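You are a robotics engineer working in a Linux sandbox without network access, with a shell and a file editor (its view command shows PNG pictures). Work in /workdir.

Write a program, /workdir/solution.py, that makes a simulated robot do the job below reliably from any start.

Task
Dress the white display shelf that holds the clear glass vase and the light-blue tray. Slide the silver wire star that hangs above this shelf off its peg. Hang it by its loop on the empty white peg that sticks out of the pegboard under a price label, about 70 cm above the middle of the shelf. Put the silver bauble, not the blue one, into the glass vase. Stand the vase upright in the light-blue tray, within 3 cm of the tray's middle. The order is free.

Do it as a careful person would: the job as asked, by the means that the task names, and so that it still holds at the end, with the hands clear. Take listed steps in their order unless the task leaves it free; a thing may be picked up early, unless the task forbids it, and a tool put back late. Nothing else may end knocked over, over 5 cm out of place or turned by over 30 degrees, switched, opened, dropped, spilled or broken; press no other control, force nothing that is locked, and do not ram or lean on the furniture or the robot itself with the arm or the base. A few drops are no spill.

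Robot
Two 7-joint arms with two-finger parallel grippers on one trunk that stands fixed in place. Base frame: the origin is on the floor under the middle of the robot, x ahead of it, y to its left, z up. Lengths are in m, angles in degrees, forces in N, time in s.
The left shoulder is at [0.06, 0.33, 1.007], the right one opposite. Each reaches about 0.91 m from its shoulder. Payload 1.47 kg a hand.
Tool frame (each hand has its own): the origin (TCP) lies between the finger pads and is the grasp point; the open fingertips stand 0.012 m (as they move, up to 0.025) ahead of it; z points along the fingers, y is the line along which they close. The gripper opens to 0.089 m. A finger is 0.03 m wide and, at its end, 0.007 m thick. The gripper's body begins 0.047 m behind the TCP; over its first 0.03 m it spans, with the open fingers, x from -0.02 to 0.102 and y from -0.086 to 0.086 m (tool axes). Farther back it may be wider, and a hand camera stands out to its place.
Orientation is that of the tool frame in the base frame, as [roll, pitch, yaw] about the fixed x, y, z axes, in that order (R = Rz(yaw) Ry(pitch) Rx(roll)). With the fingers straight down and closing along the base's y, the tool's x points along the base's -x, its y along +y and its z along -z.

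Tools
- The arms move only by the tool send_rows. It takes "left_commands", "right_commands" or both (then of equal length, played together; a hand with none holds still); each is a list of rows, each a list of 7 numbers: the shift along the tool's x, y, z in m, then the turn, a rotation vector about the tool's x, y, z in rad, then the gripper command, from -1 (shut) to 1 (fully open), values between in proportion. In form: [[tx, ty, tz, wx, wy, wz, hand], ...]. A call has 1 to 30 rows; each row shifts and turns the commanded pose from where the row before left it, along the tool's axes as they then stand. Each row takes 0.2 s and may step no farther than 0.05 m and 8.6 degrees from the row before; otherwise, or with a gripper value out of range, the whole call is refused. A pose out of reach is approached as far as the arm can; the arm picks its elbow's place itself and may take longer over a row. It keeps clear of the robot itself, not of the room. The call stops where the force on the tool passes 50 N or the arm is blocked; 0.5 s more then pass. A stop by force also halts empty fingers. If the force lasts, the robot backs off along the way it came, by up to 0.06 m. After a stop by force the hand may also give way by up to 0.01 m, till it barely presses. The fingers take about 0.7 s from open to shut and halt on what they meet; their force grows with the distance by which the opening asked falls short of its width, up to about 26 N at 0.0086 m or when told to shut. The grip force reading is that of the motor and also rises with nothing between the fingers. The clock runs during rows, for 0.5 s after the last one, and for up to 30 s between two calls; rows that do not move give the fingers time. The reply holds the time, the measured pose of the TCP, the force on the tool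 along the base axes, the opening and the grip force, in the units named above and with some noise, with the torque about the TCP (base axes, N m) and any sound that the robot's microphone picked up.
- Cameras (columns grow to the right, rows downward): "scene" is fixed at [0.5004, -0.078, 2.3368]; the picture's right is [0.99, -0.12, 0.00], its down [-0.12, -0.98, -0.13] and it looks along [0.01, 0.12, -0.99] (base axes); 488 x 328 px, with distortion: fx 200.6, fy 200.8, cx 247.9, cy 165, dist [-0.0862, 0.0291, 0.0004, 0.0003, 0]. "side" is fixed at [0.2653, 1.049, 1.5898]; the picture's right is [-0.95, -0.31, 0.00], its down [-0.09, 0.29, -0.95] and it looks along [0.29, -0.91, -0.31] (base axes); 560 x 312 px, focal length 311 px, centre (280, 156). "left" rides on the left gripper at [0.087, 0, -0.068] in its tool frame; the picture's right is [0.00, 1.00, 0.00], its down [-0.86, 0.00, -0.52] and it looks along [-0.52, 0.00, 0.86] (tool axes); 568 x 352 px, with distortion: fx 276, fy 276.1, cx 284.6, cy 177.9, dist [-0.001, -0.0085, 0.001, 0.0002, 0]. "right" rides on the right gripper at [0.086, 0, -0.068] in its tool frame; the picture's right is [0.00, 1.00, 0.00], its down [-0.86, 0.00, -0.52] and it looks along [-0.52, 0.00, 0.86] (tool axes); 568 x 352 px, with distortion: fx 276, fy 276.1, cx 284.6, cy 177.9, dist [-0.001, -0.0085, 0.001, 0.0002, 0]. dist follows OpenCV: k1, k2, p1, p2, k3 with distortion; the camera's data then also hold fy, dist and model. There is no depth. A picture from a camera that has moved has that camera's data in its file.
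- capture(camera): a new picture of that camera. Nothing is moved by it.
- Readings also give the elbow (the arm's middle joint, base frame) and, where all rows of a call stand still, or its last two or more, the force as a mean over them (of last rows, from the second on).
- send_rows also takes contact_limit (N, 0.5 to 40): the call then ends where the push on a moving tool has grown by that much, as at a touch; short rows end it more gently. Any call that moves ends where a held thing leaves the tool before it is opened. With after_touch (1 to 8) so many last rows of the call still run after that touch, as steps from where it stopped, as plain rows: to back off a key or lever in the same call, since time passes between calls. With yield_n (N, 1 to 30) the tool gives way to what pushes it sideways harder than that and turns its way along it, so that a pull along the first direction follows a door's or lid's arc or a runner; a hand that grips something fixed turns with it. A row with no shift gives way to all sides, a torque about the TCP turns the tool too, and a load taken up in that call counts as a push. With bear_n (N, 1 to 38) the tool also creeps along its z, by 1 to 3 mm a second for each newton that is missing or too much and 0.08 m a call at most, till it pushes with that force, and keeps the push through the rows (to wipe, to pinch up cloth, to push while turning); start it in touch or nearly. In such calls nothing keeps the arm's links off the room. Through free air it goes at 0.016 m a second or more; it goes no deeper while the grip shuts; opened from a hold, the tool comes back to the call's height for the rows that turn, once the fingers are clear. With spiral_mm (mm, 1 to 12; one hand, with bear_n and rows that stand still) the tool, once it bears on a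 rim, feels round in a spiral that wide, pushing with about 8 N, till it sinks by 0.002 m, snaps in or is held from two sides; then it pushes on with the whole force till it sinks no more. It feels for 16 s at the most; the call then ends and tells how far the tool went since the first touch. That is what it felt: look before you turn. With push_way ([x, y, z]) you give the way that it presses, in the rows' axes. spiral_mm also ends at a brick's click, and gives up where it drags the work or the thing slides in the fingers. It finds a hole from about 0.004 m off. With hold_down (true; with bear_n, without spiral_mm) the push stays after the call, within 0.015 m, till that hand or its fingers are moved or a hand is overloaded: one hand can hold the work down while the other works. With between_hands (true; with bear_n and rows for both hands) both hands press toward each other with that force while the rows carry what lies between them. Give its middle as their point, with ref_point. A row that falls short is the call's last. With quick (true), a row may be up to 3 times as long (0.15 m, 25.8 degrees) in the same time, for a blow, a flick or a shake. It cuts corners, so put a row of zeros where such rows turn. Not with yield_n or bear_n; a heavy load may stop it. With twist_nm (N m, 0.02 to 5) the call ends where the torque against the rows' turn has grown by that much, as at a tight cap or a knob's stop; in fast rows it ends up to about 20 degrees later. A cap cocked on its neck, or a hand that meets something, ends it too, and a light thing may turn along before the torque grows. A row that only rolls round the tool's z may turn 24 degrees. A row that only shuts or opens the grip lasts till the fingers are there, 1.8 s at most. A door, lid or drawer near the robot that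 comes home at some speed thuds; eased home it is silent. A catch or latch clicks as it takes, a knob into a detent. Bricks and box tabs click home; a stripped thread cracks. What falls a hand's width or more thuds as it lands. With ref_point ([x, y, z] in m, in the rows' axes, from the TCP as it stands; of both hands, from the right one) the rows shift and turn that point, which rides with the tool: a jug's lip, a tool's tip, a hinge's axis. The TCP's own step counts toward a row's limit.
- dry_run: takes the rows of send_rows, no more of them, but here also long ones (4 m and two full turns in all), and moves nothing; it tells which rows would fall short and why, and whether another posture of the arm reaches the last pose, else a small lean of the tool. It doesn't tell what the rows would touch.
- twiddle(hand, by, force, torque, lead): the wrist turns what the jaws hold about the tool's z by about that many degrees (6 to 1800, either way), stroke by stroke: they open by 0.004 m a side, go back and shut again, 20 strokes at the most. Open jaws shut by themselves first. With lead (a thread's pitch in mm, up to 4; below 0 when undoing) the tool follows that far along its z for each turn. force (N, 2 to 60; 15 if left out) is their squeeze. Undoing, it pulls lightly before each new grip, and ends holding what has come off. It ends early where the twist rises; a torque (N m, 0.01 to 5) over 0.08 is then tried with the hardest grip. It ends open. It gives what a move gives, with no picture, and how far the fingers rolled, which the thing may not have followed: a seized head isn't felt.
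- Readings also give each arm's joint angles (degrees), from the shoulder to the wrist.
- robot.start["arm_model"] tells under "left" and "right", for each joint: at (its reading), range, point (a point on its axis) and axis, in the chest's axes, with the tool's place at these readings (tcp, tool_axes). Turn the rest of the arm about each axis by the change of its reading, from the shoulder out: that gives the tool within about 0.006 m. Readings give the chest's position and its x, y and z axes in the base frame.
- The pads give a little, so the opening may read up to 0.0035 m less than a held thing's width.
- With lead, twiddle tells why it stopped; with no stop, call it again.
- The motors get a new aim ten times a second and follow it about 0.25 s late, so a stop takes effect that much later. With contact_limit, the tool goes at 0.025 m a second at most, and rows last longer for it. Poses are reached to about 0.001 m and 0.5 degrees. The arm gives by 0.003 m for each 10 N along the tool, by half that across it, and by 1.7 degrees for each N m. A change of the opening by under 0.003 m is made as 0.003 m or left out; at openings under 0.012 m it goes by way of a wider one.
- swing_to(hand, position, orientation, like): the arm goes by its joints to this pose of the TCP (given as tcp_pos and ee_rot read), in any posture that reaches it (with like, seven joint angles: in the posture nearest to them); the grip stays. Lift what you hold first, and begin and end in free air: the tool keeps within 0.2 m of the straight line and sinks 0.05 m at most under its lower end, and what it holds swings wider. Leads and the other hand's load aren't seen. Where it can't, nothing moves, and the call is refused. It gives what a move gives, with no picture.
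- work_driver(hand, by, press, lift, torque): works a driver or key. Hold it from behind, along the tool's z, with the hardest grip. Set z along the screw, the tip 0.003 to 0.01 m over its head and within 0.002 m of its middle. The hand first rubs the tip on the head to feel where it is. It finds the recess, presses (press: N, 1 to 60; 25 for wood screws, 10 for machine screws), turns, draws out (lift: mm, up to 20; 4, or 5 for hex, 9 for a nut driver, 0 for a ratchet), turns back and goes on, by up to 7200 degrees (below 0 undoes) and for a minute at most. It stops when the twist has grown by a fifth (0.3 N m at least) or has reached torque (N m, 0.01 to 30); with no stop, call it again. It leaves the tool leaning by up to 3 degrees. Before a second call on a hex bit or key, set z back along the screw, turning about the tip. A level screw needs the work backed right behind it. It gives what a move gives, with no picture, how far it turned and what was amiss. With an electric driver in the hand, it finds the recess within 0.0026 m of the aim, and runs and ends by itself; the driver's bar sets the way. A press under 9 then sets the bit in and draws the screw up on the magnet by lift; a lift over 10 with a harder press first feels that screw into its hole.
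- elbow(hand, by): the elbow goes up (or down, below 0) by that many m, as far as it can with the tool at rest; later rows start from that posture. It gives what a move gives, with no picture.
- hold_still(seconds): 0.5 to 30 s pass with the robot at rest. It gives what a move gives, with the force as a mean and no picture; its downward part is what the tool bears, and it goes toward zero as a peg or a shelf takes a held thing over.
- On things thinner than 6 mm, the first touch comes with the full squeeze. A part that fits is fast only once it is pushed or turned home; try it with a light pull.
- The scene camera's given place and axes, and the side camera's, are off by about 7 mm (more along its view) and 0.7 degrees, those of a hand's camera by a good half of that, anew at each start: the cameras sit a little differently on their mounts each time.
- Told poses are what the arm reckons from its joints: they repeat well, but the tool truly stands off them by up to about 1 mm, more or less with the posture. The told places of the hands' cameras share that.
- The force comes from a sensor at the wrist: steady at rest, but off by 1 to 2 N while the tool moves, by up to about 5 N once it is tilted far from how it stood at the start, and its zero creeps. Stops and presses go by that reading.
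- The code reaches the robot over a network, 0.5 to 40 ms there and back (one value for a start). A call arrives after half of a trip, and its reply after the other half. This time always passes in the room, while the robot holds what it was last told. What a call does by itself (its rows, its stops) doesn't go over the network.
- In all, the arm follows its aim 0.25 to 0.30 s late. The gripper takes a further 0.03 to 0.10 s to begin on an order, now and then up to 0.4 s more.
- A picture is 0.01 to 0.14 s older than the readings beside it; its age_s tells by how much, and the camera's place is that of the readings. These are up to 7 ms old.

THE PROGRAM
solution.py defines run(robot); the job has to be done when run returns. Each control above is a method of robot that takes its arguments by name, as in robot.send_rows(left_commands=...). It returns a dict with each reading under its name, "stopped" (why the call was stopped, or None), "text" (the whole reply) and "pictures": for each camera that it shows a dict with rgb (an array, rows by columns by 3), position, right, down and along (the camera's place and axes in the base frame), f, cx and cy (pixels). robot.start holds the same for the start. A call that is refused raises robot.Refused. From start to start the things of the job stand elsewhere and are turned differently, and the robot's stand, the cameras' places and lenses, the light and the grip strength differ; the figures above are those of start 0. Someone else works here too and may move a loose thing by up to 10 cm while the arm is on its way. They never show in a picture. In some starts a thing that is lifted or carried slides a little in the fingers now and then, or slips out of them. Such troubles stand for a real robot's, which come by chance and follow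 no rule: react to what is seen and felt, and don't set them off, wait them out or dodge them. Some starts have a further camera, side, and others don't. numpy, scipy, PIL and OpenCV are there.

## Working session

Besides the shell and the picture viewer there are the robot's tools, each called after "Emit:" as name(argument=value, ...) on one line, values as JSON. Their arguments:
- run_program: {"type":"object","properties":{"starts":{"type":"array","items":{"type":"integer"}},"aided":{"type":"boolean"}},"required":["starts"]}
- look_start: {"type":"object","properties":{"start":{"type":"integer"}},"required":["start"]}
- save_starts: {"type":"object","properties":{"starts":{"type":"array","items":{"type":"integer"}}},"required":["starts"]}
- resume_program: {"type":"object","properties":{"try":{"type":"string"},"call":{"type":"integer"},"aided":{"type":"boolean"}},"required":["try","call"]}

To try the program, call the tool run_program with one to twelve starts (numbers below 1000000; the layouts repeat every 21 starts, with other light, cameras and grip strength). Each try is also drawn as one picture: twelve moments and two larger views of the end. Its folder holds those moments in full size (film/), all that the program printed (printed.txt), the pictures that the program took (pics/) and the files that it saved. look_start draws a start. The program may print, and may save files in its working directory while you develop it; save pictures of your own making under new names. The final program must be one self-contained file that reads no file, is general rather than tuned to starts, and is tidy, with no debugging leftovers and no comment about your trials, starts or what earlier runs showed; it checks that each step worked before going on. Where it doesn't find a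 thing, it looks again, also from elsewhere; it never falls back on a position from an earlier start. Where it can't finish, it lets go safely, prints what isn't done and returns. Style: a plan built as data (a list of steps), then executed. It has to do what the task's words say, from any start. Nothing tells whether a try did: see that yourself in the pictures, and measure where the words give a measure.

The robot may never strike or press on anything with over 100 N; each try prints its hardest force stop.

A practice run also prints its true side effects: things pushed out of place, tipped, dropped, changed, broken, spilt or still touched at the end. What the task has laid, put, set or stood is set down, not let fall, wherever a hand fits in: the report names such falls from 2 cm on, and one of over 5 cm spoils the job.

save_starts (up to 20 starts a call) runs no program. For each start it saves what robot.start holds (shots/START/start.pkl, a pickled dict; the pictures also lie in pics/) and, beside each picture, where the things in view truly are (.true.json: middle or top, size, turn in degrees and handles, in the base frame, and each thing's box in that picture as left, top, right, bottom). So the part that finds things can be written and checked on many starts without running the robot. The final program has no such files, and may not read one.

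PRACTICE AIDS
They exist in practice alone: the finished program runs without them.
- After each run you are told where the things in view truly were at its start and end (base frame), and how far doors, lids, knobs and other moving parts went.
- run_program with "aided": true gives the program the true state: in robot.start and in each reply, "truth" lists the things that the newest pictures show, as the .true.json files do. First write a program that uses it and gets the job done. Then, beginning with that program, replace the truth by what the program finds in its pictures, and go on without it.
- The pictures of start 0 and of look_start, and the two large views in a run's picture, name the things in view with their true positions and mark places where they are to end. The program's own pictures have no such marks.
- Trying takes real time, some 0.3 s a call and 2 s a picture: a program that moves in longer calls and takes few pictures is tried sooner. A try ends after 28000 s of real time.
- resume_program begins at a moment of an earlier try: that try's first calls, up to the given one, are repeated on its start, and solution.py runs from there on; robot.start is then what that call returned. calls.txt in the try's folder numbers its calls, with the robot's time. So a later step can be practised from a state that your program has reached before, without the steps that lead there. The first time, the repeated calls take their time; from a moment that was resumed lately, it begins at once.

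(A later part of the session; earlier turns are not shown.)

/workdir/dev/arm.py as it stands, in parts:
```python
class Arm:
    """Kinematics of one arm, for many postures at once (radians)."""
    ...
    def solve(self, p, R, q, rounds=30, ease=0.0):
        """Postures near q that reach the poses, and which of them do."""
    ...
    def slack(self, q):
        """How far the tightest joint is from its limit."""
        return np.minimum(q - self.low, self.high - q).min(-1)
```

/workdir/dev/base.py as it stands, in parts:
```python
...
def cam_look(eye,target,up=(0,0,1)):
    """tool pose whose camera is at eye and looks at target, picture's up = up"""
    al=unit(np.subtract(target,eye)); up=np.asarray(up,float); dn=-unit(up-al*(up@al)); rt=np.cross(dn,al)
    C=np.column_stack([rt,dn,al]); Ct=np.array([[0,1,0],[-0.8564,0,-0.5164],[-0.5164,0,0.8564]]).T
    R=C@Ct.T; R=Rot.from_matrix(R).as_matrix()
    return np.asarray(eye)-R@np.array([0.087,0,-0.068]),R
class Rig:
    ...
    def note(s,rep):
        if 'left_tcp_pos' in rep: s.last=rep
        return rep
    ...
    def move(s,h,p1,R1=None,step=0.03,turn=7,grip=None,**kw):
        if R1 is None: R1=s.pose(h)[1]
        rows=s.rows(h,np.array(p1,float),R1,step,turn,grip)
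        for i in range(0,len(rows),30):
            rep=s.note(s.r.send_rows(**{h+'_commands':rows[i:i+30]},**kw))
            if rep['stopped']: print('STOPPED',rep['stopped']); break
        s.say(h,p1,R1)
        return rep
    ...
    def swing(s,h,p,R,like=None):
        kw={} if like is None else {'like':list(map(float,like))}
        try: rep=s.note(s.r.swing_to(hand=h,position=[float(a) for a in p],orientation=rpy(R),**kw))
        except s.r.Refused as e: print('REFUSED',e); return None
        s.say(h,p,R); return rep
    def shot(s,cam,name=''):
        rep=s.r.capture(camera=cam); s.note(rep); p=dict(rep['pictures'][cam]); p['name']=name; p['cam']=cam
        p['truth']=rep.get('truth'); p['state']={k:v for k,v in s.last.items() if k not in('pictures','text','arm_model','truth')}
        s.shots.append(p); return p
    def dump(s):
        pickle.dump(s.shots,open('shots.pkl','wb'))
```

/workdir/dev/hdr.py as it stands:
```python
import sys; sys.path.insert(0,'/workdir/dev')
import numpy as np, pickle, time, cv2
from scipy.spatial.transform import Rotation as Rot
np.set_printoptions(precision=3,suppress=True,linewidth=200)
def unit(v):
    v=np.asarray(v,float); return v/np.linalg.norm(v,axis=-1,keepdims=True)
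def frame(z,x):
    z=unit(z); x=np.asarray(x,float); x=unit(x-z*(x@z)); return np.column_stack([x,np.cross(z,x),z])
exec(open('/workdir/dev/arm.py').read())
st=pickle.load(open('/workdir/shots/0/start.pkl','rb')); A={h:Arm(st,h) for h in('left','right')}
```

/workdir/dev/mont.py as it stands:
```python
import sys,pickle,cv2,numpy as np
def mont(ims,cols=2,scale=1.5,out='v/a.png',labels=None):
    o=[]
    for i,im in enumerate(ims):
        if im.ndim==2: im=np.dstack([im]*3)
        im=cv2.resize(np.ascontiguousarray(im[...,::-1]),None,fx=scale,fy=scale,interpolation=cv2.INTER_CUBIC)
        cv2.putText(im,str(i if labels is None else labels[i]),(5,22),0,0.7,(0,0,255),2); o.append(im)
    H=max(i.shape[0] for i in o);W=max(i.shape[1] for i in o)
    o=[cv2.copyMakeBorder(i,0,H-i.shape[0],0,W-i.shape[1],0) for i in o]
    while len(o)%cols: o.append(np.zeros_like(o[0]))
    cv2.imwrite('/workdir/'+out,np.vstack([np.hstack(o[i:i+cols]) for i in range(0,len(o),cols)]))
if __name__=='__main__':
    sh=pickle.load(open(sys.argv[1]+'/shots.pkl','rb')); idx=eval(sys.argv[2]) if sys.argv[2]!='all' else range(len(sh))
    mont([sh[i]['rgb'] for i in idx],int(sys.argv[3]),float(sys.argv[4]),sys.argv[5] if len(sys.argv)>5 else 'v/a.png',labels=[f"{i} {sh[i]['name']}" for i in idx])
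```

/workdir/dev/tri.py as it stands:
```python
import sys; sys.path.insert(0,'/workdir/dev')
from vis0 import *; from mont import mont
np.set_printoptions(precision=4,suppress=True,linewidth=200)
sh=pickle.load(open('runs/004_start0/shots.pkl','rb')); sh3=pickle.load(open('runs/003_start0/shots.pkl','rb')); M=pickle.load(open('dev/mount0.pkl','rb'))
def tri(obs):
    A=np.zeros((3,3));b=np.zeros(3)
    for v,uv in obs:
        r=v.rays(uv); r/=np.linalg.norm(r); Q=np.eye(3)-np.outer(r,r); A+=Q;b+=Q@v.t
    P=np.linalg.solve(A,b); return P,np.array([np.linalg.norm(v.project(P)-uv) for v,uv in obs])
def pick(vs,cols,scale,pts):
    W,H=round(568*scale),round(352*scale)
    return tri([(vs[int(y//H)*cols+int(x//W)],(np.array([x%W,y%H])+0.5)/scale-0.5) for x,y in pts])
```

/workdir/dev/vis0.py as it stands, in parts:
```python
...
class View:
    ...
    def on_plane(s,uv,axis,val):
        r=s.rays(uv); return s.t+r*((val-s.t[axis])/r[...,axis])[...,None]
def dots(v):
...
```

```bash
cd /workdir/dev; cat > fol.py <<'E'
def between(a,b,step=0.03,turn=0.15):
    (p0,R0),(p1,R1)=a,b; rv=Rot.from_matrix(R0.T@R1).as_rotvec(); n=max(1,int(np.ceil(max(np.linalg.norm(p1-p0)/step,np.linalg.norm(rv)/turn))))
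    return [(p0+(p1-p0)*t,R0@Rot.from_rotvec(rv*t).as_matrix()) for t in np.arange(1,n+1)/n]
def best_path(arm,way,n=150):
    rng=np.random.default_rng(0); q,ok=arm.solve(*way[0],rng.uniform(arm.low,arm.high,(n,7))*0.8,40); q=q[ok]; q0=q.copy(); sl=arm.slack(q)
    if not len(q): return None,-1,None
    for a,b in zip(way,way[1:]):
        for p,R in between(a,b):
            q,ok=arm.solve(p,R,q,6); sl=np.where(ok,np.minimum(sl,arm.slack(q)),-1)
    i=sl.argmax(); return np.degrees(q0[i]),np.degrees(sl[i]),np.degrees(q[i])
E
cat > t9.py <<'E'
from hdr import *
exec(open('fol.py').read())
for bx,ys in [(0.7,0.334),(0.7,0.534),(0.8,0.384),(0.9,0.434)]:
  for up,pitch,yaw in [(-1,0,0),(-1,20,0),(-1,0,-20),(-1,20,-20),(1,0,0),(1,0,-20)]:
    R=Rot.from_euler('yz',[pitch,yaw],degrees=True).as_matrix()@frame([1,0,0],[0,0,up]); P=np.array([bx-0.21,ys,1.272]); Q=np.array([bx-0.25,ys-0.395,1.27])
    way=[(p,R) for p in [P-0.08*R[:,2],P,P+[-0.15,0,0.03],Q-[0.04,0,0],Q+[0.15,0,-0.03],Q+[0.07,0,-0.03]]]
    q,s,qe=best_path(A['left'],way); print(bx,ys,up,pitch,yaw,np.round(s),np.round(q),np.round(qe))
E
time python3 t9.py
```

```text
0.7 0.334 -1 0 0 37.0 [  4. -59.  11. 144. 123. -11.  66.] [-67. -46. 102.  84. 128. -36.  98.]
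0.7 0.334 -1 20 0 33.0 [  62.  -75.  -21.  138.  -72.   64. -132.] [ 51.  -3.   3. 103. -72.  53. -93.]
0.7 0.334 -1 0 -20 37.0 [  21.  -54.  -42.  137. -121.  -26.  -92.] [ -10.  -15.   48.  114. -121.   19.  -46.]
0.7 0.334 -1 20 -20 33.0 [ 70. -57. -25. 109. 131. -57.  21.] [ 40.   9.  23.  85. 112. -45.  74.]
0.7 0.334 1 0 0 31.0 [   3.  -59.   10.  143.  131.  -11. -123.] [-67. -51.  95.  82. 143. -32. -92.]
0.7 0.334 1 0 -20 37.0 [  20.  -54.  -42.  137. -120.  -27.   87.] [  -8.  -15.   46.  114. -121.   20.  134.]
0.7 0.534 -1 0 0 37.0 [  17.  -53.  -53.  127. -132.  -23.  -87.] [ -20.  -39.   34.  130. -117.    8.  -42.]
0.7 0.534 -1 20 0 31.0 [ 52. -54. -36. 100. 135. -54.   9.] [ -7. -14.  46. 105. 126. -39.  72.]
0.7 0.534 -1 0 -20 25.0 [-12. -38. -37. 131.  72.  60.  81.] [-47. -64.  52. 138. 132.  35.  95.]
0.7 0.534 -1 20 -20 36.0 [-25. -30. -25. 115.  56.  70. 100.] [-45. -57.  47. 131.  88.  39. 125.]
0.7 0.534 1 0 0 34.0 [-17. -29. -40. 133. -93. -50.  65.] [-57. -66.  46. 138. -60. -29. 103.]
0.7 0.534 1 0 -20 25.0 [ -8. -41. -40. 131.  70.  57. -98.] [-45. -61.  52. 137. 132.  32. -88.]
0.8 0.384 -1 0 0 37.0 [  34.  -49.  -39.  134. -130.    7.  -78.] [   2.    3.   40.  105. -110.   45.  -66.]
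0.8 0.384 -1 20 0 35.0 [  65.  -66.  -38.  128.  -79.   51. -136.] [ 65.   3. -27.  97. -69.  38. -99.]
0.8 0.384 -1 0 -20 36.0 [-37. -37.   7. 137. 102.  53.  77.] [-71. -63.  76. 104. 136.  21. 105.]
0.8 0.384 -1 20 -20 30.0 [  -9.   -8.  -27.   93. -120.  -60.  -72.] [ -97.  -28.  104.   70. -144.  -32.   -9.]
0.8 0.384 1 0 0 37.0 [  35.  -49.  -39.  134. -130.    8.  101.] [   5.    3.   37.  105. -109.   45.  114.]
0.8 0.384 1 0 -20 36.0 [ -29.  -36.    2.  136.  100.   49. -104.] [-70. -58.  79. 103. 138.  17. -82.]
0.9 0.434 -1 0 0 45.0 [  74.  -65.  -62.  122. -127.   26. -109.] [  80.   28.  -71.   87. -100.   11.  -53.]
0.9 0.434 -1 20 0 33.0 [ -90.   72.  131.  112.  -95.   59. -142.] [ -25.   33.   78.   83.  -98.   54. -104.]
0.9 0.434 -1 0 -20 35.0 [-69. -18.  35. 118. 109.  58.  74.] [-91. -58.  84.  92. 140.  26.  99.]
0.9 0.434 -1 20 -20 33.0 [-61. -13.  30. 103.  73.  54. 103.] [-93. -47.  89.  87.  89.  31. 134.]
0.9 0.434 1 0 0 46.0 [-61. -11.  30. 126. -51. -42.  49.] [-93. -52.  86.  98. -31. -12.  83.]
0.9 0.434 1 0 -20 46.0 [ 67. -51. -59. 122.  45.   0. -87.] [ 63.  24. -51. 102. -10. -30.  27.]
real	0m3.905s
user	0m4.060s
sys	0m0.027s
```

```bash
cd /workdir; cat > dev/e5.py <<'E'
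def grip(g,h,w,n=4):
    g.grip[h]=float(np.clip(w/0.089*2-1,-1,1)); rep=g.note(g.r.send_rows(**{h+'_commands':[[0,0,0,0,0,0,g.grip[h]]]*n})); g.say(h); return rep
def truth(g,cam='scene'):
    for a in g.r.capture(camera=cam).get('truth') or []:
        if a['name'] in('wire star',): print('   ',a['name'],a['centre'],a['yaw'],a['tilt'],a['foot_top_z'])
def run(robot):
    g=Rig(robot); A={h:Arm(robot.start,h) for h in('left','right')}
    def say(h,p1=None,R1=None): l=g.last; print(l[h+'_tcp_pos'],'F',l[h+'_force'],'w',l[h+'_gripper_width'],'' if p1 is None else '%.4f'%np.linalg.norm(p1-l[h+'_tcp_pos']))
    g.say=say
    def mf(): print('   mean',robot.hold_still(seconds=1)['left_mean force'])
    F=frame([1,0,0],[0,0,-1]); P=np.array([0.596,0.3833,1.272]); Q=np.array([0.562,-0.011,1.272-0.0305])
    q,s,_=best_path(A['left'],[(p,F) for p in [P-[0.15,0,0],P,P+[-0.16,0,0.03],Q+[-0.04,0,0.03],Q+[0.1,0,0],Q]]); print(q,s)
    g.swing('left',P-[0.15,0,0],F,q); print(g.last['left_joint angles']); grip(g,'left',0.018); g.shot('left','pre'); mf()
    p,R=cam_look([0.40,-0.15,1.42],[0.56,0.0,1.40]); q,s,_=best_path(A['right'],[(p,R)]); g.swing('right',p,R,q); g.shot('right','obs')
    g.move('left',P-[0.05,0,0],F,step=0.02); g.shot('left','in0')
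    g.move('left',P-[0.02,0,0],F,step=0.005); truth(g); g.shot('left','in1')
    g.move('left',P-[0.005,0,0],F,step=0.003); truth(g); g.shot('left','in2')
    grip(g,'left',0,6); truth(g); g.shot('left','shut'); mf()
    g.move('left',P+[-0.005,0,0.015],F,step=0.003); truth(g); mf(); g.shot('left','up'); g.shot('side')
    g.move('left',P+[-0.10,0,0.015],F,step=0.01); truth(g)
    g.move('left',P+[-0.13,0,0.035],F,step=0.005); truth(g)
    g.move('left',P+[-0.16,0,0.035],F,step=0.01); truth(g); g.shot('left','off'); g.shot('side')
    g.move('left',Q+[-0.04,0,0.03],F,step=0.02); truth(g); g.shot('right','before'); g.shot('left','before')
    g.move('left',Q+[-0.005,0,0.03],F,step=0.005); truth(g); g.shot('right','tip')
    g.move('left',Q+[0.02,0,0.014],F,step=0.005); truth(g)
    g.move('left',Q+[0.10,0,0.014],F,step=0.01); truth(g); g.shot('right','on')
    for k in range(7):
        g.move('left',Q+[0.10,0,0.008-0.002*k],F,step=0.002); mf()
    truth(g); grip(g,'left',0.018); truth(g)
    g.move('left',Q+[0.0,0,-0.004],F,step=0.01); truth(g); g.shot('left','end'); g.shot('right','end')
    g.dump()
E
cat dev/base.py <(echo "def unit(v):
    v=np.asarray(v,float); return v/np.linalg.norm(v,axis=-1,keepdims=True)") dev/arm.py dev/fol.py dev/e5.py > solution.py
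```

```text
(no output)
```

Emit:
run_program(starts=[0], aided=true)

```text
start 0: the program ran to its end; ended at 57 s after 64 calls; force stops 0; side effects: star is still touched; picture: runs/007_start0/film.png
truly, at the start (base frame, m): wire star middle [0.596, 0.384, 1.275], turned -90.0 degrees; picture peg top [0.69, -0.011, 1.458], turned -90.0 degrees; round bauble middle [0.59, 0.142, 0.797], turned 109.0 degrees; vase top [0.557, -0.455, 0.772], turned 169.0 degrees; faceted glass vase middle [0.557, -0.455, 0.904], turned 169.0 degrees; weighing tray floor top [0.599, -0.022, 0.762], turned 7.0 degrees
truly, at the end (base frame, m): wire star middle [0.609, -0.008, 1.253], turned -91.0 degrees; picture peg top [0.69, -0.011, 1.458], turned -90.0 degrees; round bauble middle [0.59, 0.142, 0.797], turned 109.0 degrees; vase top [0.557, -0.455, 0.772], turned 169.0 degrees; faceted glass vase middle [0.557, -0.455, 0.904], turned 169.0 degrees; weighing tray floor top [0.599, -0.022, 0.762], turned 7.0 degrees
-32.7, 97.0, -30.9, 125.0, -133.9]
[0.3267, 0.3294, 1.2294] F [0.0, 0.0, 0.1] w 0.018 
   mean [-0.01, 0.0, -0.01]
REFUSED it found no way there; nothing moved
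[0.5462, 0.3832, 1.2716] F [1.2, -1.0, 0.3] w 0.018 0.0005
[0.5763, 0.384, 1.273] F [0.8, -0.8, -0.5] w 0.018 0.0013
    wire star [0.596, 0.384, 1.275] -90.0 1 [1.052, 1.498]
[0.5907, 0.3836, 1.2713] F [0.9, -1.1, -0.3] w 0.018 0.0008
    wire star [0.596, 0.384, 1.275] -90.0 1 [1.052, 1.498]
[0.5907, 0.3832, 1.2714] F [1.0, -1.3, -0.3] w 0.004 
    wire star [0.595, 0.385, 1.275] -90.0 1 [1.051, 1.499]
   mean [0.98, -1.4, -0.25]
[0.5913, 0.3836, 1.287] F [0.7, -0.9, -2.3] w 0.0037 0.0004
    wire star [0.596, 0.385, 1.291] -90.0 1 [1.069, 1.513]
   mean [0.93, -0.99, -2.05]
[0.4961, 0.3833, 1.287] F [1.1, -0.7, -1.8] w 0.0037 0.0001
    wire star [0.501, 0.385, 1.291] -90.0 0 [1.07, 1.512]
[0.466, 0.3835, 1.3071] F [1.0, -1.0, -2.0] w 0.0037 0.0002
    wire star [0.47, 0.385, 1.311] -90.0 0 [1.09, 1.532]
[0.4358, 0.3832, 1.3072] F [0.8, -1.0, -1.9] w 0.0037 0.0003
    wire star [0.44, 0.385, 1.311] -90.0 0 [1.09, 1.532]
[0.5205, -0.0111, 1.2718] F [1.5, -0.6, -2.2] w 0.0037 0.0015
    wire star [0.526, -0.01, 1.276] -90.0 0 [1.056, 1.496]
[0.5568, -0.0116, 1.2718] F [0.9, -1.3, -2.0] w 0.0037 0.0007
    wire star [0.562, -0.011, 1.276] -90.0 0 [1.056, 1.496]
[0.5822, -0.0112, 1.256] F [0.9, -0.8, -1.7] w 0.0037 0.0006
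    wire star [0.587, -0.01, 1.26] -90.0 0 [1.04, 1.48]
[0.6622, -0.0113, 1.2547] F [0.9, -0.6, -1.4] w 0.0037 0.0009
    wire star [0.667, -0.01, 1.258] -90.0 0 [1.038, 1.479]
[0.662, -0.0105, 1.2496] F [1.0, -0.8, -1.9] w 0.0037 0.0005
   mean [0.99, -0.87, -1.75]
[0.6623, -0.0112, 1.2476] F [1.0, -1.1, -1.7] w 0.0037 0.0004
   mean [0.9, -1.01, -1.81]
[0.6613, -0.0106, 1.2454] F [0.8, -1.2, -1.8] w 0.0037 0.0008
   mean [1.08, -0.98, -1.76]
[0.6626, -0.0111, 1.2439] F [0.8, -1.3, -1.4] w 0.0037 0.0007
   mean [0.85, -1.25, -1.32]
[0.6616, -0.0116, 1.2418] F [0.9, -1.3, -1.3] w 0.0037 0.0008
   mean [0.84, -1.37, -1.55]
[0.6622, -0.0105, 1.2416] F [0.4, -1.5, 2.4] w 0.004 0.0022
   mean [0.68, -1.64, 2.52]
[0.6613, -0.0118, 1.2415] F [1.1, -1.1, 8.9] w 0.004 0.0041
   mean [0.9, -1.34, 9.04]
    wire star [0.667, -0.011, 1.245] -90.0 1 [1.021, 1.469]
[0.6616, -0.012, 1.2415] F [0.9, -1.0, 0.2] w 0.018 
    wire star [0.667, -0.011, 1.245] -90.0 1 [1.022, 1.469]
[0.565, -0.0085, 1.2397] F [6.6, -0.9, 13.4] w 0.017 0.0045
    wire star [0.609, -0.008, 1.253] -91.0 15 [1.026, 1.479]
```

```bash
cd /workdir; head -5 runs/007_start0/printed.txt | cut -c1-250; python3 dev/mont.py runs/007_start0 "[4,5,6,7,9,14]" 3 1.0
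```

```text
[  19.85693807  -58.65112379  -32.29416292  144.10502722 -113.12401795
    1.60175487  -94.02317758] 36.8949727823228
solution.py:130: UserWarning: Gimbal lock detected. Setting third angle to zero since it is not possible to uniquely determine all angles.
  g.swing('left',P-[0.15,0,0],F,q); print(g.last['left_joint angles']); grip(g,'left',0.018); g.shot('left','pre'); mf()
REFUSED it found no way there; nothing moved
```

View /workdir/v/a.png

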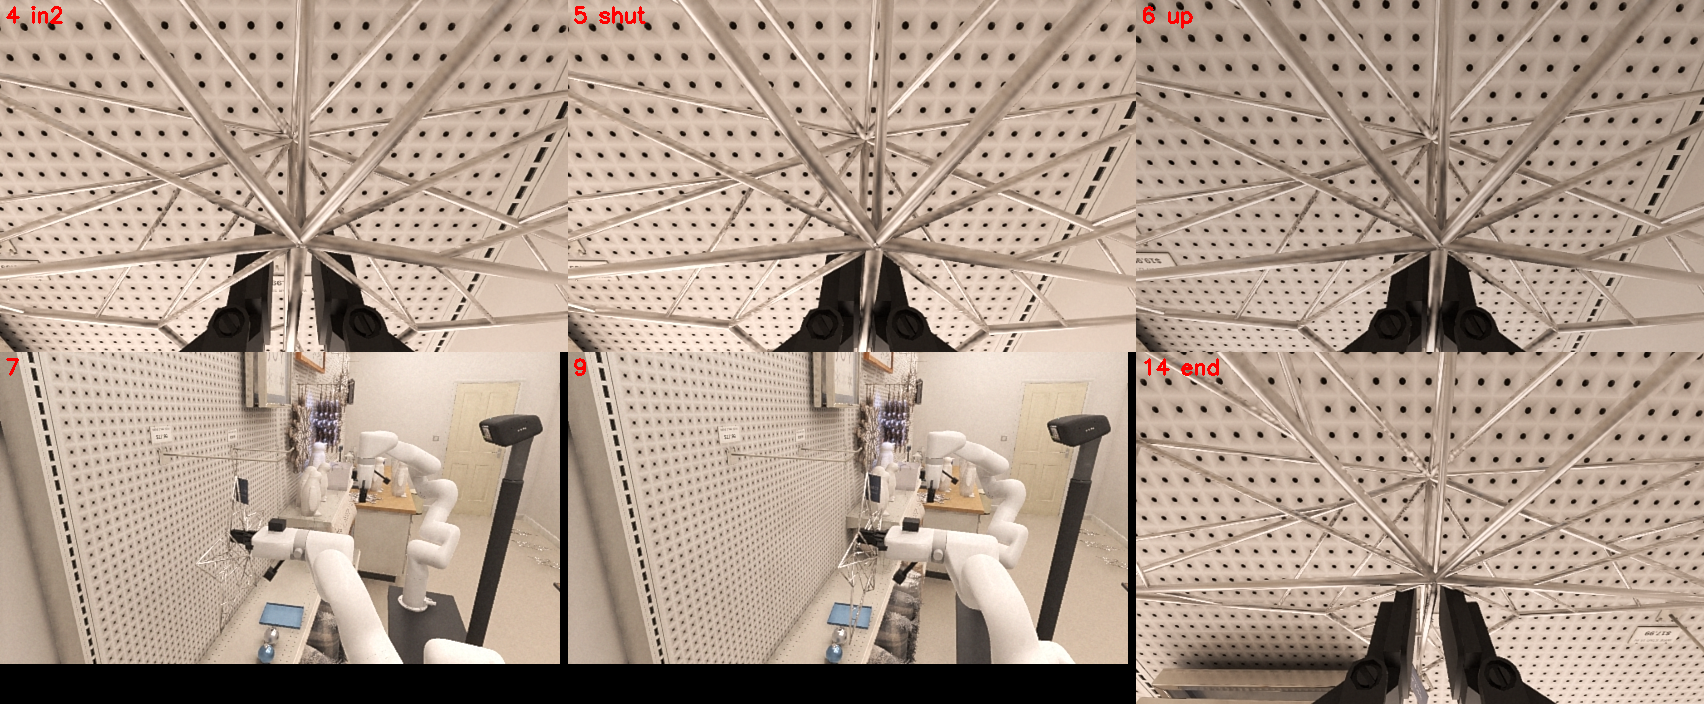

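```bash
cd /workdir/dev; cat > t10.py <<'E'
from tri import *
def sv(s): return View(pickle.load(open(f'../shots/{s}/start.pkl','rb'))['pictures']['side'])
def px(x,y): return np.array([x%480*560/480,y%300*312/300])
print('head',tri([(sv(0),px(437,75)),(sv(2),px(1003,77)),(sv(10),px(1086,668)),(sv(7),px(1440+339,353))][:3]))
print('mast foot',tri([(sv(10),px(1092,880)),(sv(15),px(1545,1158)),(sv(19),px(1560,1490))][:2]))
print('base R',tri([(sv(15),px(1596,1190)),(sv(12),px(358,1137))]))
# shelf hole pitch
v=View(sh[18],M['right']); P=v.on_plane(dots(v),2,0.76); P=P[(P[:,0]>0.48)&(P[:,0]<0.8)&(P[:,1]>-0.5)]
for x in np.unique(np.round(P[:,0]/0.0127)):
    y=np.sort(P[np.round(P[:,0]/0.0127)==x,1])
    if len(y)>6: print(x*0.0127,len(y),np.median(np.diff(y)),(y[-1]-y[0])/np.round((y[-1]-y[0])/np.median(np.diff(y))))
s5=pickle.load(open('runs/005_start0/shots.pkl','rb')); v=View(s5[8],M['left']); print('tray corners',[v.on_plane([[309,57],[502,220]],2,z) for z in (0.766,0.772,0.778)])
E
python3 t10.py; grep -o '"name": "weighing tray"[^}]*' -r ../runs/005_start0/pics/*.json | head -2; python3 - <<'E'
import pickle
for p in pickle.load(open('/workdir/runs/005_start0/shots.pkl','rb'))[7:8]: print(p['truth'])
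E
```

```text
head (array([-0.0751,  0.0027,  1.5422]), array([5.829 , 1.6583, 4.1184]))
mast foot (array([-0.0978,  0.0451,  0.7253]), array([1.7939, 1.7324]))
base R (array([ 0.055 , -0.3433,  0.744 ]), array([1.2691, 0.9609]))
0.508 14 0.025454580868706972 0.02542977740345159
0.5334 12 0.025442256818917708 0.02546376584174162
0.7493 21 0.025405021927268207 0.02541333510634044
0.7746999999999999 21 0.025401891340124938 0.02540192156467864
tray corners [array([[0.6733, 0.0583, 0.766 ],
       [0.5046, 0.037 , 0.766 ]]), array([[0.6697, 0.0617, 0.772 ],
       [0.5069, 0.0412, 0.772 ]]), array([[0.6661, 0.0652, 0.778 ],
       [0.5091, 0.0454, 0.778 ]])]
[{'name': 'wire star', 'centre': [0.596, 0.384, 1.275], 'size': [0.394, 0.066, 0.44], 'yaw': -90.0, 'tilt': 1, 'foot_top_z': [1.052, 1.498]}, {'name': 'picture peg', 'top': [0.69, -0.011, 1.458], 'size': [0.04, 0.22], 'yaw': -90.0}, {'name': 'round bauble', 'centre': [0.59, 0.142, 0.797], 'size': [0.06, 0.06, 0.075], 'yaw': 109.0, 'tilt': 0, 'foot_top_z': [0.76, 0.835]}, {'name': 'vase', 'top': [0.6, -0.022, 0.774], 'size': [0.071, 0.071], 'yaw': 169.0}, {'name': 'faceted glass vase', 'centre': [0.6, -0.022, 0.906], 'size': [0.152, 0.132, 0.289], 'yaw': 169.0, 'tilt': 0, 'foot_top_z': [0.762, 1.051]}, {'name': 'weighing tray floor', 'top': [0.599, -0.022, 0.762], 'size': [0.164, 0.134], 'yaw': 7.0}, {'name': 'round bauble', 'centre': [0.579, 0.23, 0.797], 'size': [0.06, 0.06, 0.075], 'yaw': -90.0, 'tilt': 0, 'foot_top_z': [0.76, 0.835]}, {'name': 'weighing tray', 'centre': [0.599, -0.022, 0.766], 'size': [0.17, 0.14, 0.012], 'yaw': 7.0, 'tilt': 0, 'foot_top_z': [0.76, 0.772]}, {'name': 'small glitter penguin', 'centre': [0.624, -0.663, 1.138], 'size': [0.15, 0.131, 0.252], 'yaw': -60.0, 'tilt': 0, 'foot_top_z': [1.012,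 1.264]}, {'name': 'fringed plaid pillow', 'centre': [0.566, 0.229, 0.491], 'corners': [[0.791, 0.096, 0.338], [0.796, 0.353, 0.646], [0.343, 0.352, 0.601], [0.328, 0.124, 0.343]], 'top_z': 0.656}, {'name': 'fringed plaid pillow', 'centre': [0.566, 0.021, 0.507], 'corners': [[0.787, -0.087, 0.338], [0.793, 0.101, 0.682], [0.342, 0.113, 0.634], [0.344, -0.069, 0.338]], 'top_z': 0.687}]
```

```bash
cd /workdir; ls; ls dev; cat dev/base.py; cat dev/arm.py; cat dev/fol.py; cat dev/hdr.py
```

```text
dev
pics
runs
shots
solution.py
start0
tab.py
v
arm.py
base.py
dev
e1.py
e2.py
e3.py
e4.py
e5.py
fol.py
hdr.py
kin.py
mont.py
mount0.pkl
runs
t1.py
t10.py
t2.py
t3.py
t4.py
t5.py
t6.py
t7.py
t8.py
t9.py
tri.py
vis0.py
import numpy as np, cv2, pickle, os, sys, time
from scipy.spatial.transform import Rotation as Rot

def unit(v):
    v=np.asarray(v,float); return v/np.linalg.norm(v)
def frame(z,x):
    z=unit(z); x=np.asarray(x,float); x=unit(x-z*(x@z)); return np.column_stack([x,np.cross(z,x),z])
def rpy(R): return [float(a) for a in Rot.from_matrix(R).as_euler('xyz',degrees=True)]
def cam_look(eye,target,up=(0,0,1)):
    """tool pose whose camera is at eye and looks at target, picture's up = up"""
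    al=unit(np.subtract(target,eye)); up=np.asarray(up,float); dn=-unit(up-al*(up@al)); rt=np.cross(dn,al)
    C=np.column_stack([rt,dn,al]); Ct=np.array([[0,1,0],[-0.8564,0,-0.5164],[-0.5164,0,0.8564]]).T
    R=C@Ct.T; R=Rot.from_matrix(R).as_matrix()
    return np.asarray(eye)-R@np.array([0.087,0,-0.068]),R
class Rig:
    def __init__(s,robot):
        s.r=robot; s.last=robot.start; s.grip={'left':1.0,'right':1.0}; s.shots=[]
    def pose(s,h):
        return np.array(s.last[h+'_tcp_pos'],float),Rot.from_euler('xyz',s.last[h+'_ee_rot'],degrees=True).as_matrix()
    def note(s,rep):
        if 'left_tcp_pos' in rep: s.last=rep
        return rep
    def rows(s,h,p1,R1,step=0.03,turn=7,grip=None):
        p0,R0=s.pose(h); rv=Rot.from_matrix(R0.T@R1).as_rotvec()
        n=max(1,int(np.ceil(max(np.linalg.norm(p1-p0)/step,np.degrees(np.linalg.norm(rv))/turn))))
        if grip is not None: s.grip[h]=grip
        out=[];R=R0
        for i in range(n):
            out.append([*map(float,R.T@(p1-p0)/n),*map(float,rv/n),float(s.grip[h])]); R=R@Rot.from_rotvec(rv/n).as_matrix()
        return out
    def move(s,h,p1,R1=None,step=0.03,turn=7,grip=None,**kw):
        if R1 is None: R1=s.pose(h)[1]
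        rows=s.rows(h,np.array(p1,float),R1,step,turn,grip)
        for i in range(0,len(rows),30):
            rep=s.note(s.r.send_rows(**{h+'_commands':rows[i:i+30]},**kw))
            if rep['stopped']: print('STOPPED',rep['stopped']); break
        s.say(h,p1,R1)
        return rep
    def say(s,h,p1=None,R1=None):
        p,R=s.pose(h); l=s.last
        e='' if p1 is None else ' err %.4f %.1f'%(np.linalg.norm(p-p1),np.degrees(Rot.from_matrix(R.T@R1).magnitude()))
        print(h,'t',l['clock'],p,l[h+'_ee_rot'],'q',l[h+'_joint angles'],'F',l[h+'_force'],'T',l[h+'_ft_torque'],'w',l[h+'_gripper_width'],l[h+'_grasp_force'],e)
    def swing(s,h,p,R,like=None):
        kw={} if like is None else {'like':list(map(float,like))}
        try: rep=s.note(s.r.swing_to(hand=h,position=[float(a) for a in p],orientation=rpy(R),**kw))
        except s.r.Refused as e: print('REFUSED',e); return None
        s.say(h,p,R); return rep
    def shot(s,cam,name=''):
        rep=s.r.capture(camera=cam); s.note(rep); p=dict(rep['pictures'][cam]); p['name']=name; p['cam']=cam
        p['truth']=rep.get('truth'); p['state']={k:v for k,v in s.last.items() if k not in('pictures','text','arm_model','truth')}
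        s.shots.append(p); return p
    def dump(s):
        pickle.dump(s.shots,open('shots.pkl','wb'))
class Arm:
    """Kinematics of one arm, for many postures at once (radians)."""

    def __init__(self, start, hand):
        model = start["arm_model"][hand]
        chest = np.array(start["chest axes"], float).T
        origin = np.array(start["chest position"], float)
        self.q0 = np.radians(model["at"])
        self.low, self.high = np.radians(model["range"]).T
        self.points = np.array(model["point"]) @ chest.T + origin
        self.axes = unit(np.array(model["axis"])) @ chest.T
        self.tcp = chest @ np.array(model["tcp"]) + origin
        self.rot = Rot.from_matrix(chest @ np.array(model["tool_axes"]).T).as_matrix()
        self.skew = np.cross(np.eye(3)[None], self.axes[:, None])
        self.shoulder = self.points[0]

    def forward(self, q):
        """Tool position and rotation, and each joint's point and axis."""
        d = (np.atleast_2d(q) - self.q0)[..., None, None]
        turn = np.eye(3) + np.sin(d) * self.skew + (1 - np.cos(d)) * (self.skew @ self.skew)
        n = len(turn)
        R, t = np.tile(np.eye(3), (n, 1, 1)), np.zeros((n, 3))
        points, axes = np.empty((n, 7, 3)), np.empty((n, 7, 3))
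        for j in range(7):
            points[:, j], axes[:, j] = R @ self.points[j] + t, R @ self.axes[j]
            R = R @ turn[:, j]
            t = points[:, j] - R @ self.points[j]
        return R @ self.tcp + t, R @ self.rot, points, axes

    def solve(self, p, R, q, rounds=30, ease=0.0):
        """Postures near q that reach the poses, and which of them do."""
        q = np.array(np.atleast_2d(q), float)
        middle, half = (self.high + self.low) / 2, (self.high - self.low) / 2
        for k in range(rounds + 1):
            tcp, rot, points, axes = self.forward(q)
            turn = Rot.from_matrix(R @ rot.transpose(0, 2, 1)).as_rotvec()
            error = np.hstack([p - tcp, 0.3 * turn])
            reached = np.abs(error).max(1) < 5e-4
            easing = ease and k < rounds - 5
            if k == rounds or (reached.all() and not easing):
                return q, reached
            J = np.concatenate([np.cross(axes, tcp[:, None] - points), 0.3 * axes], 2)
            Jt = J.transpose(0, 2, 1)
            pull = -ease * ((q - middle) / half) ** 5 * bool(easing)
            rest = error[..., None] - Jt @ pull[..., None]
            step = pull + (J @ np.linalg.solve(Jt @ J + 1e-4 * np.eye(6), rest))[..., 0]
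            step *= np.minimum(1, 0.5 / (np.abs(step).max(1, keepdims=True) + 1e-9))
            q = np.clip(q + step, self.low + 0.03, self.high - 0.03)

    def slack(self, q):
        """How far the tightest joint is from its limit."""
        return np.minimum(q - self.low, self.high - q).min(-1)
def between(a,b,step=0.03,turn=0.15):
    (p0,R0),(p1,R1)=a,b; rv=Rot.from_matrix(R0.T@R1).as_rotvec(); n=max(1,int(np.ceil(max(np.linalg.norm(p1-p0)/step,np.linalg.norm(rv)/turn))))
    return [(p0+(p1-p0)*t,R0@Rot.from_rotvec(rv*t).as_matrix()) for t in np.arange(1,n+1)/n]
def best_path(arm,way,n=150):
    rng=np.random.default_rng(0); q,ok=arm.solve(*way[0],rng.uniform(arm.low,arm.high,(n,7))*0.8,40); q=q[ok]; q0=q.copy(); sl=arm.slack(q)
    if not len(q): return None,-1,None
    for a,b in zip(way,way[1:]):
        for p,R in between(a,b):
            q,ok=arm.solve(p,R,q,6); sl=np.where(ok,np.minimum(sl,arm.slack(q)),-1)
    i=sl.argmax(); return np.degrees(q0[i]),np.degrees(sl[i]),np.degrees(q[i])
import sys; sys.path.insert(0,'/workdir/dev')
import numpy as np, pickle, time, cv2
from scipy.spatial.transform import Rotation as Rot
np.set_printoptions(precision=3,suppress=True,linewidth=200)
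def unit(v):
    v=np.asarray(v,float); return v/np.linalg.norm(v,axis=-1,keepdims=True)
def frame(z,x):
    z=unit(z); x=np.asarray(x,float); x=unit(x-z*(x@z)); return np.column_stack([x,np.cross(z,x),z])
exec(open('/workdir/dev/arm.py').read())
st=pickle.load(open('/workdir/shots/0/start.pkl','rb')); A={h:Arm(st,h) for h in('left','right')}
```

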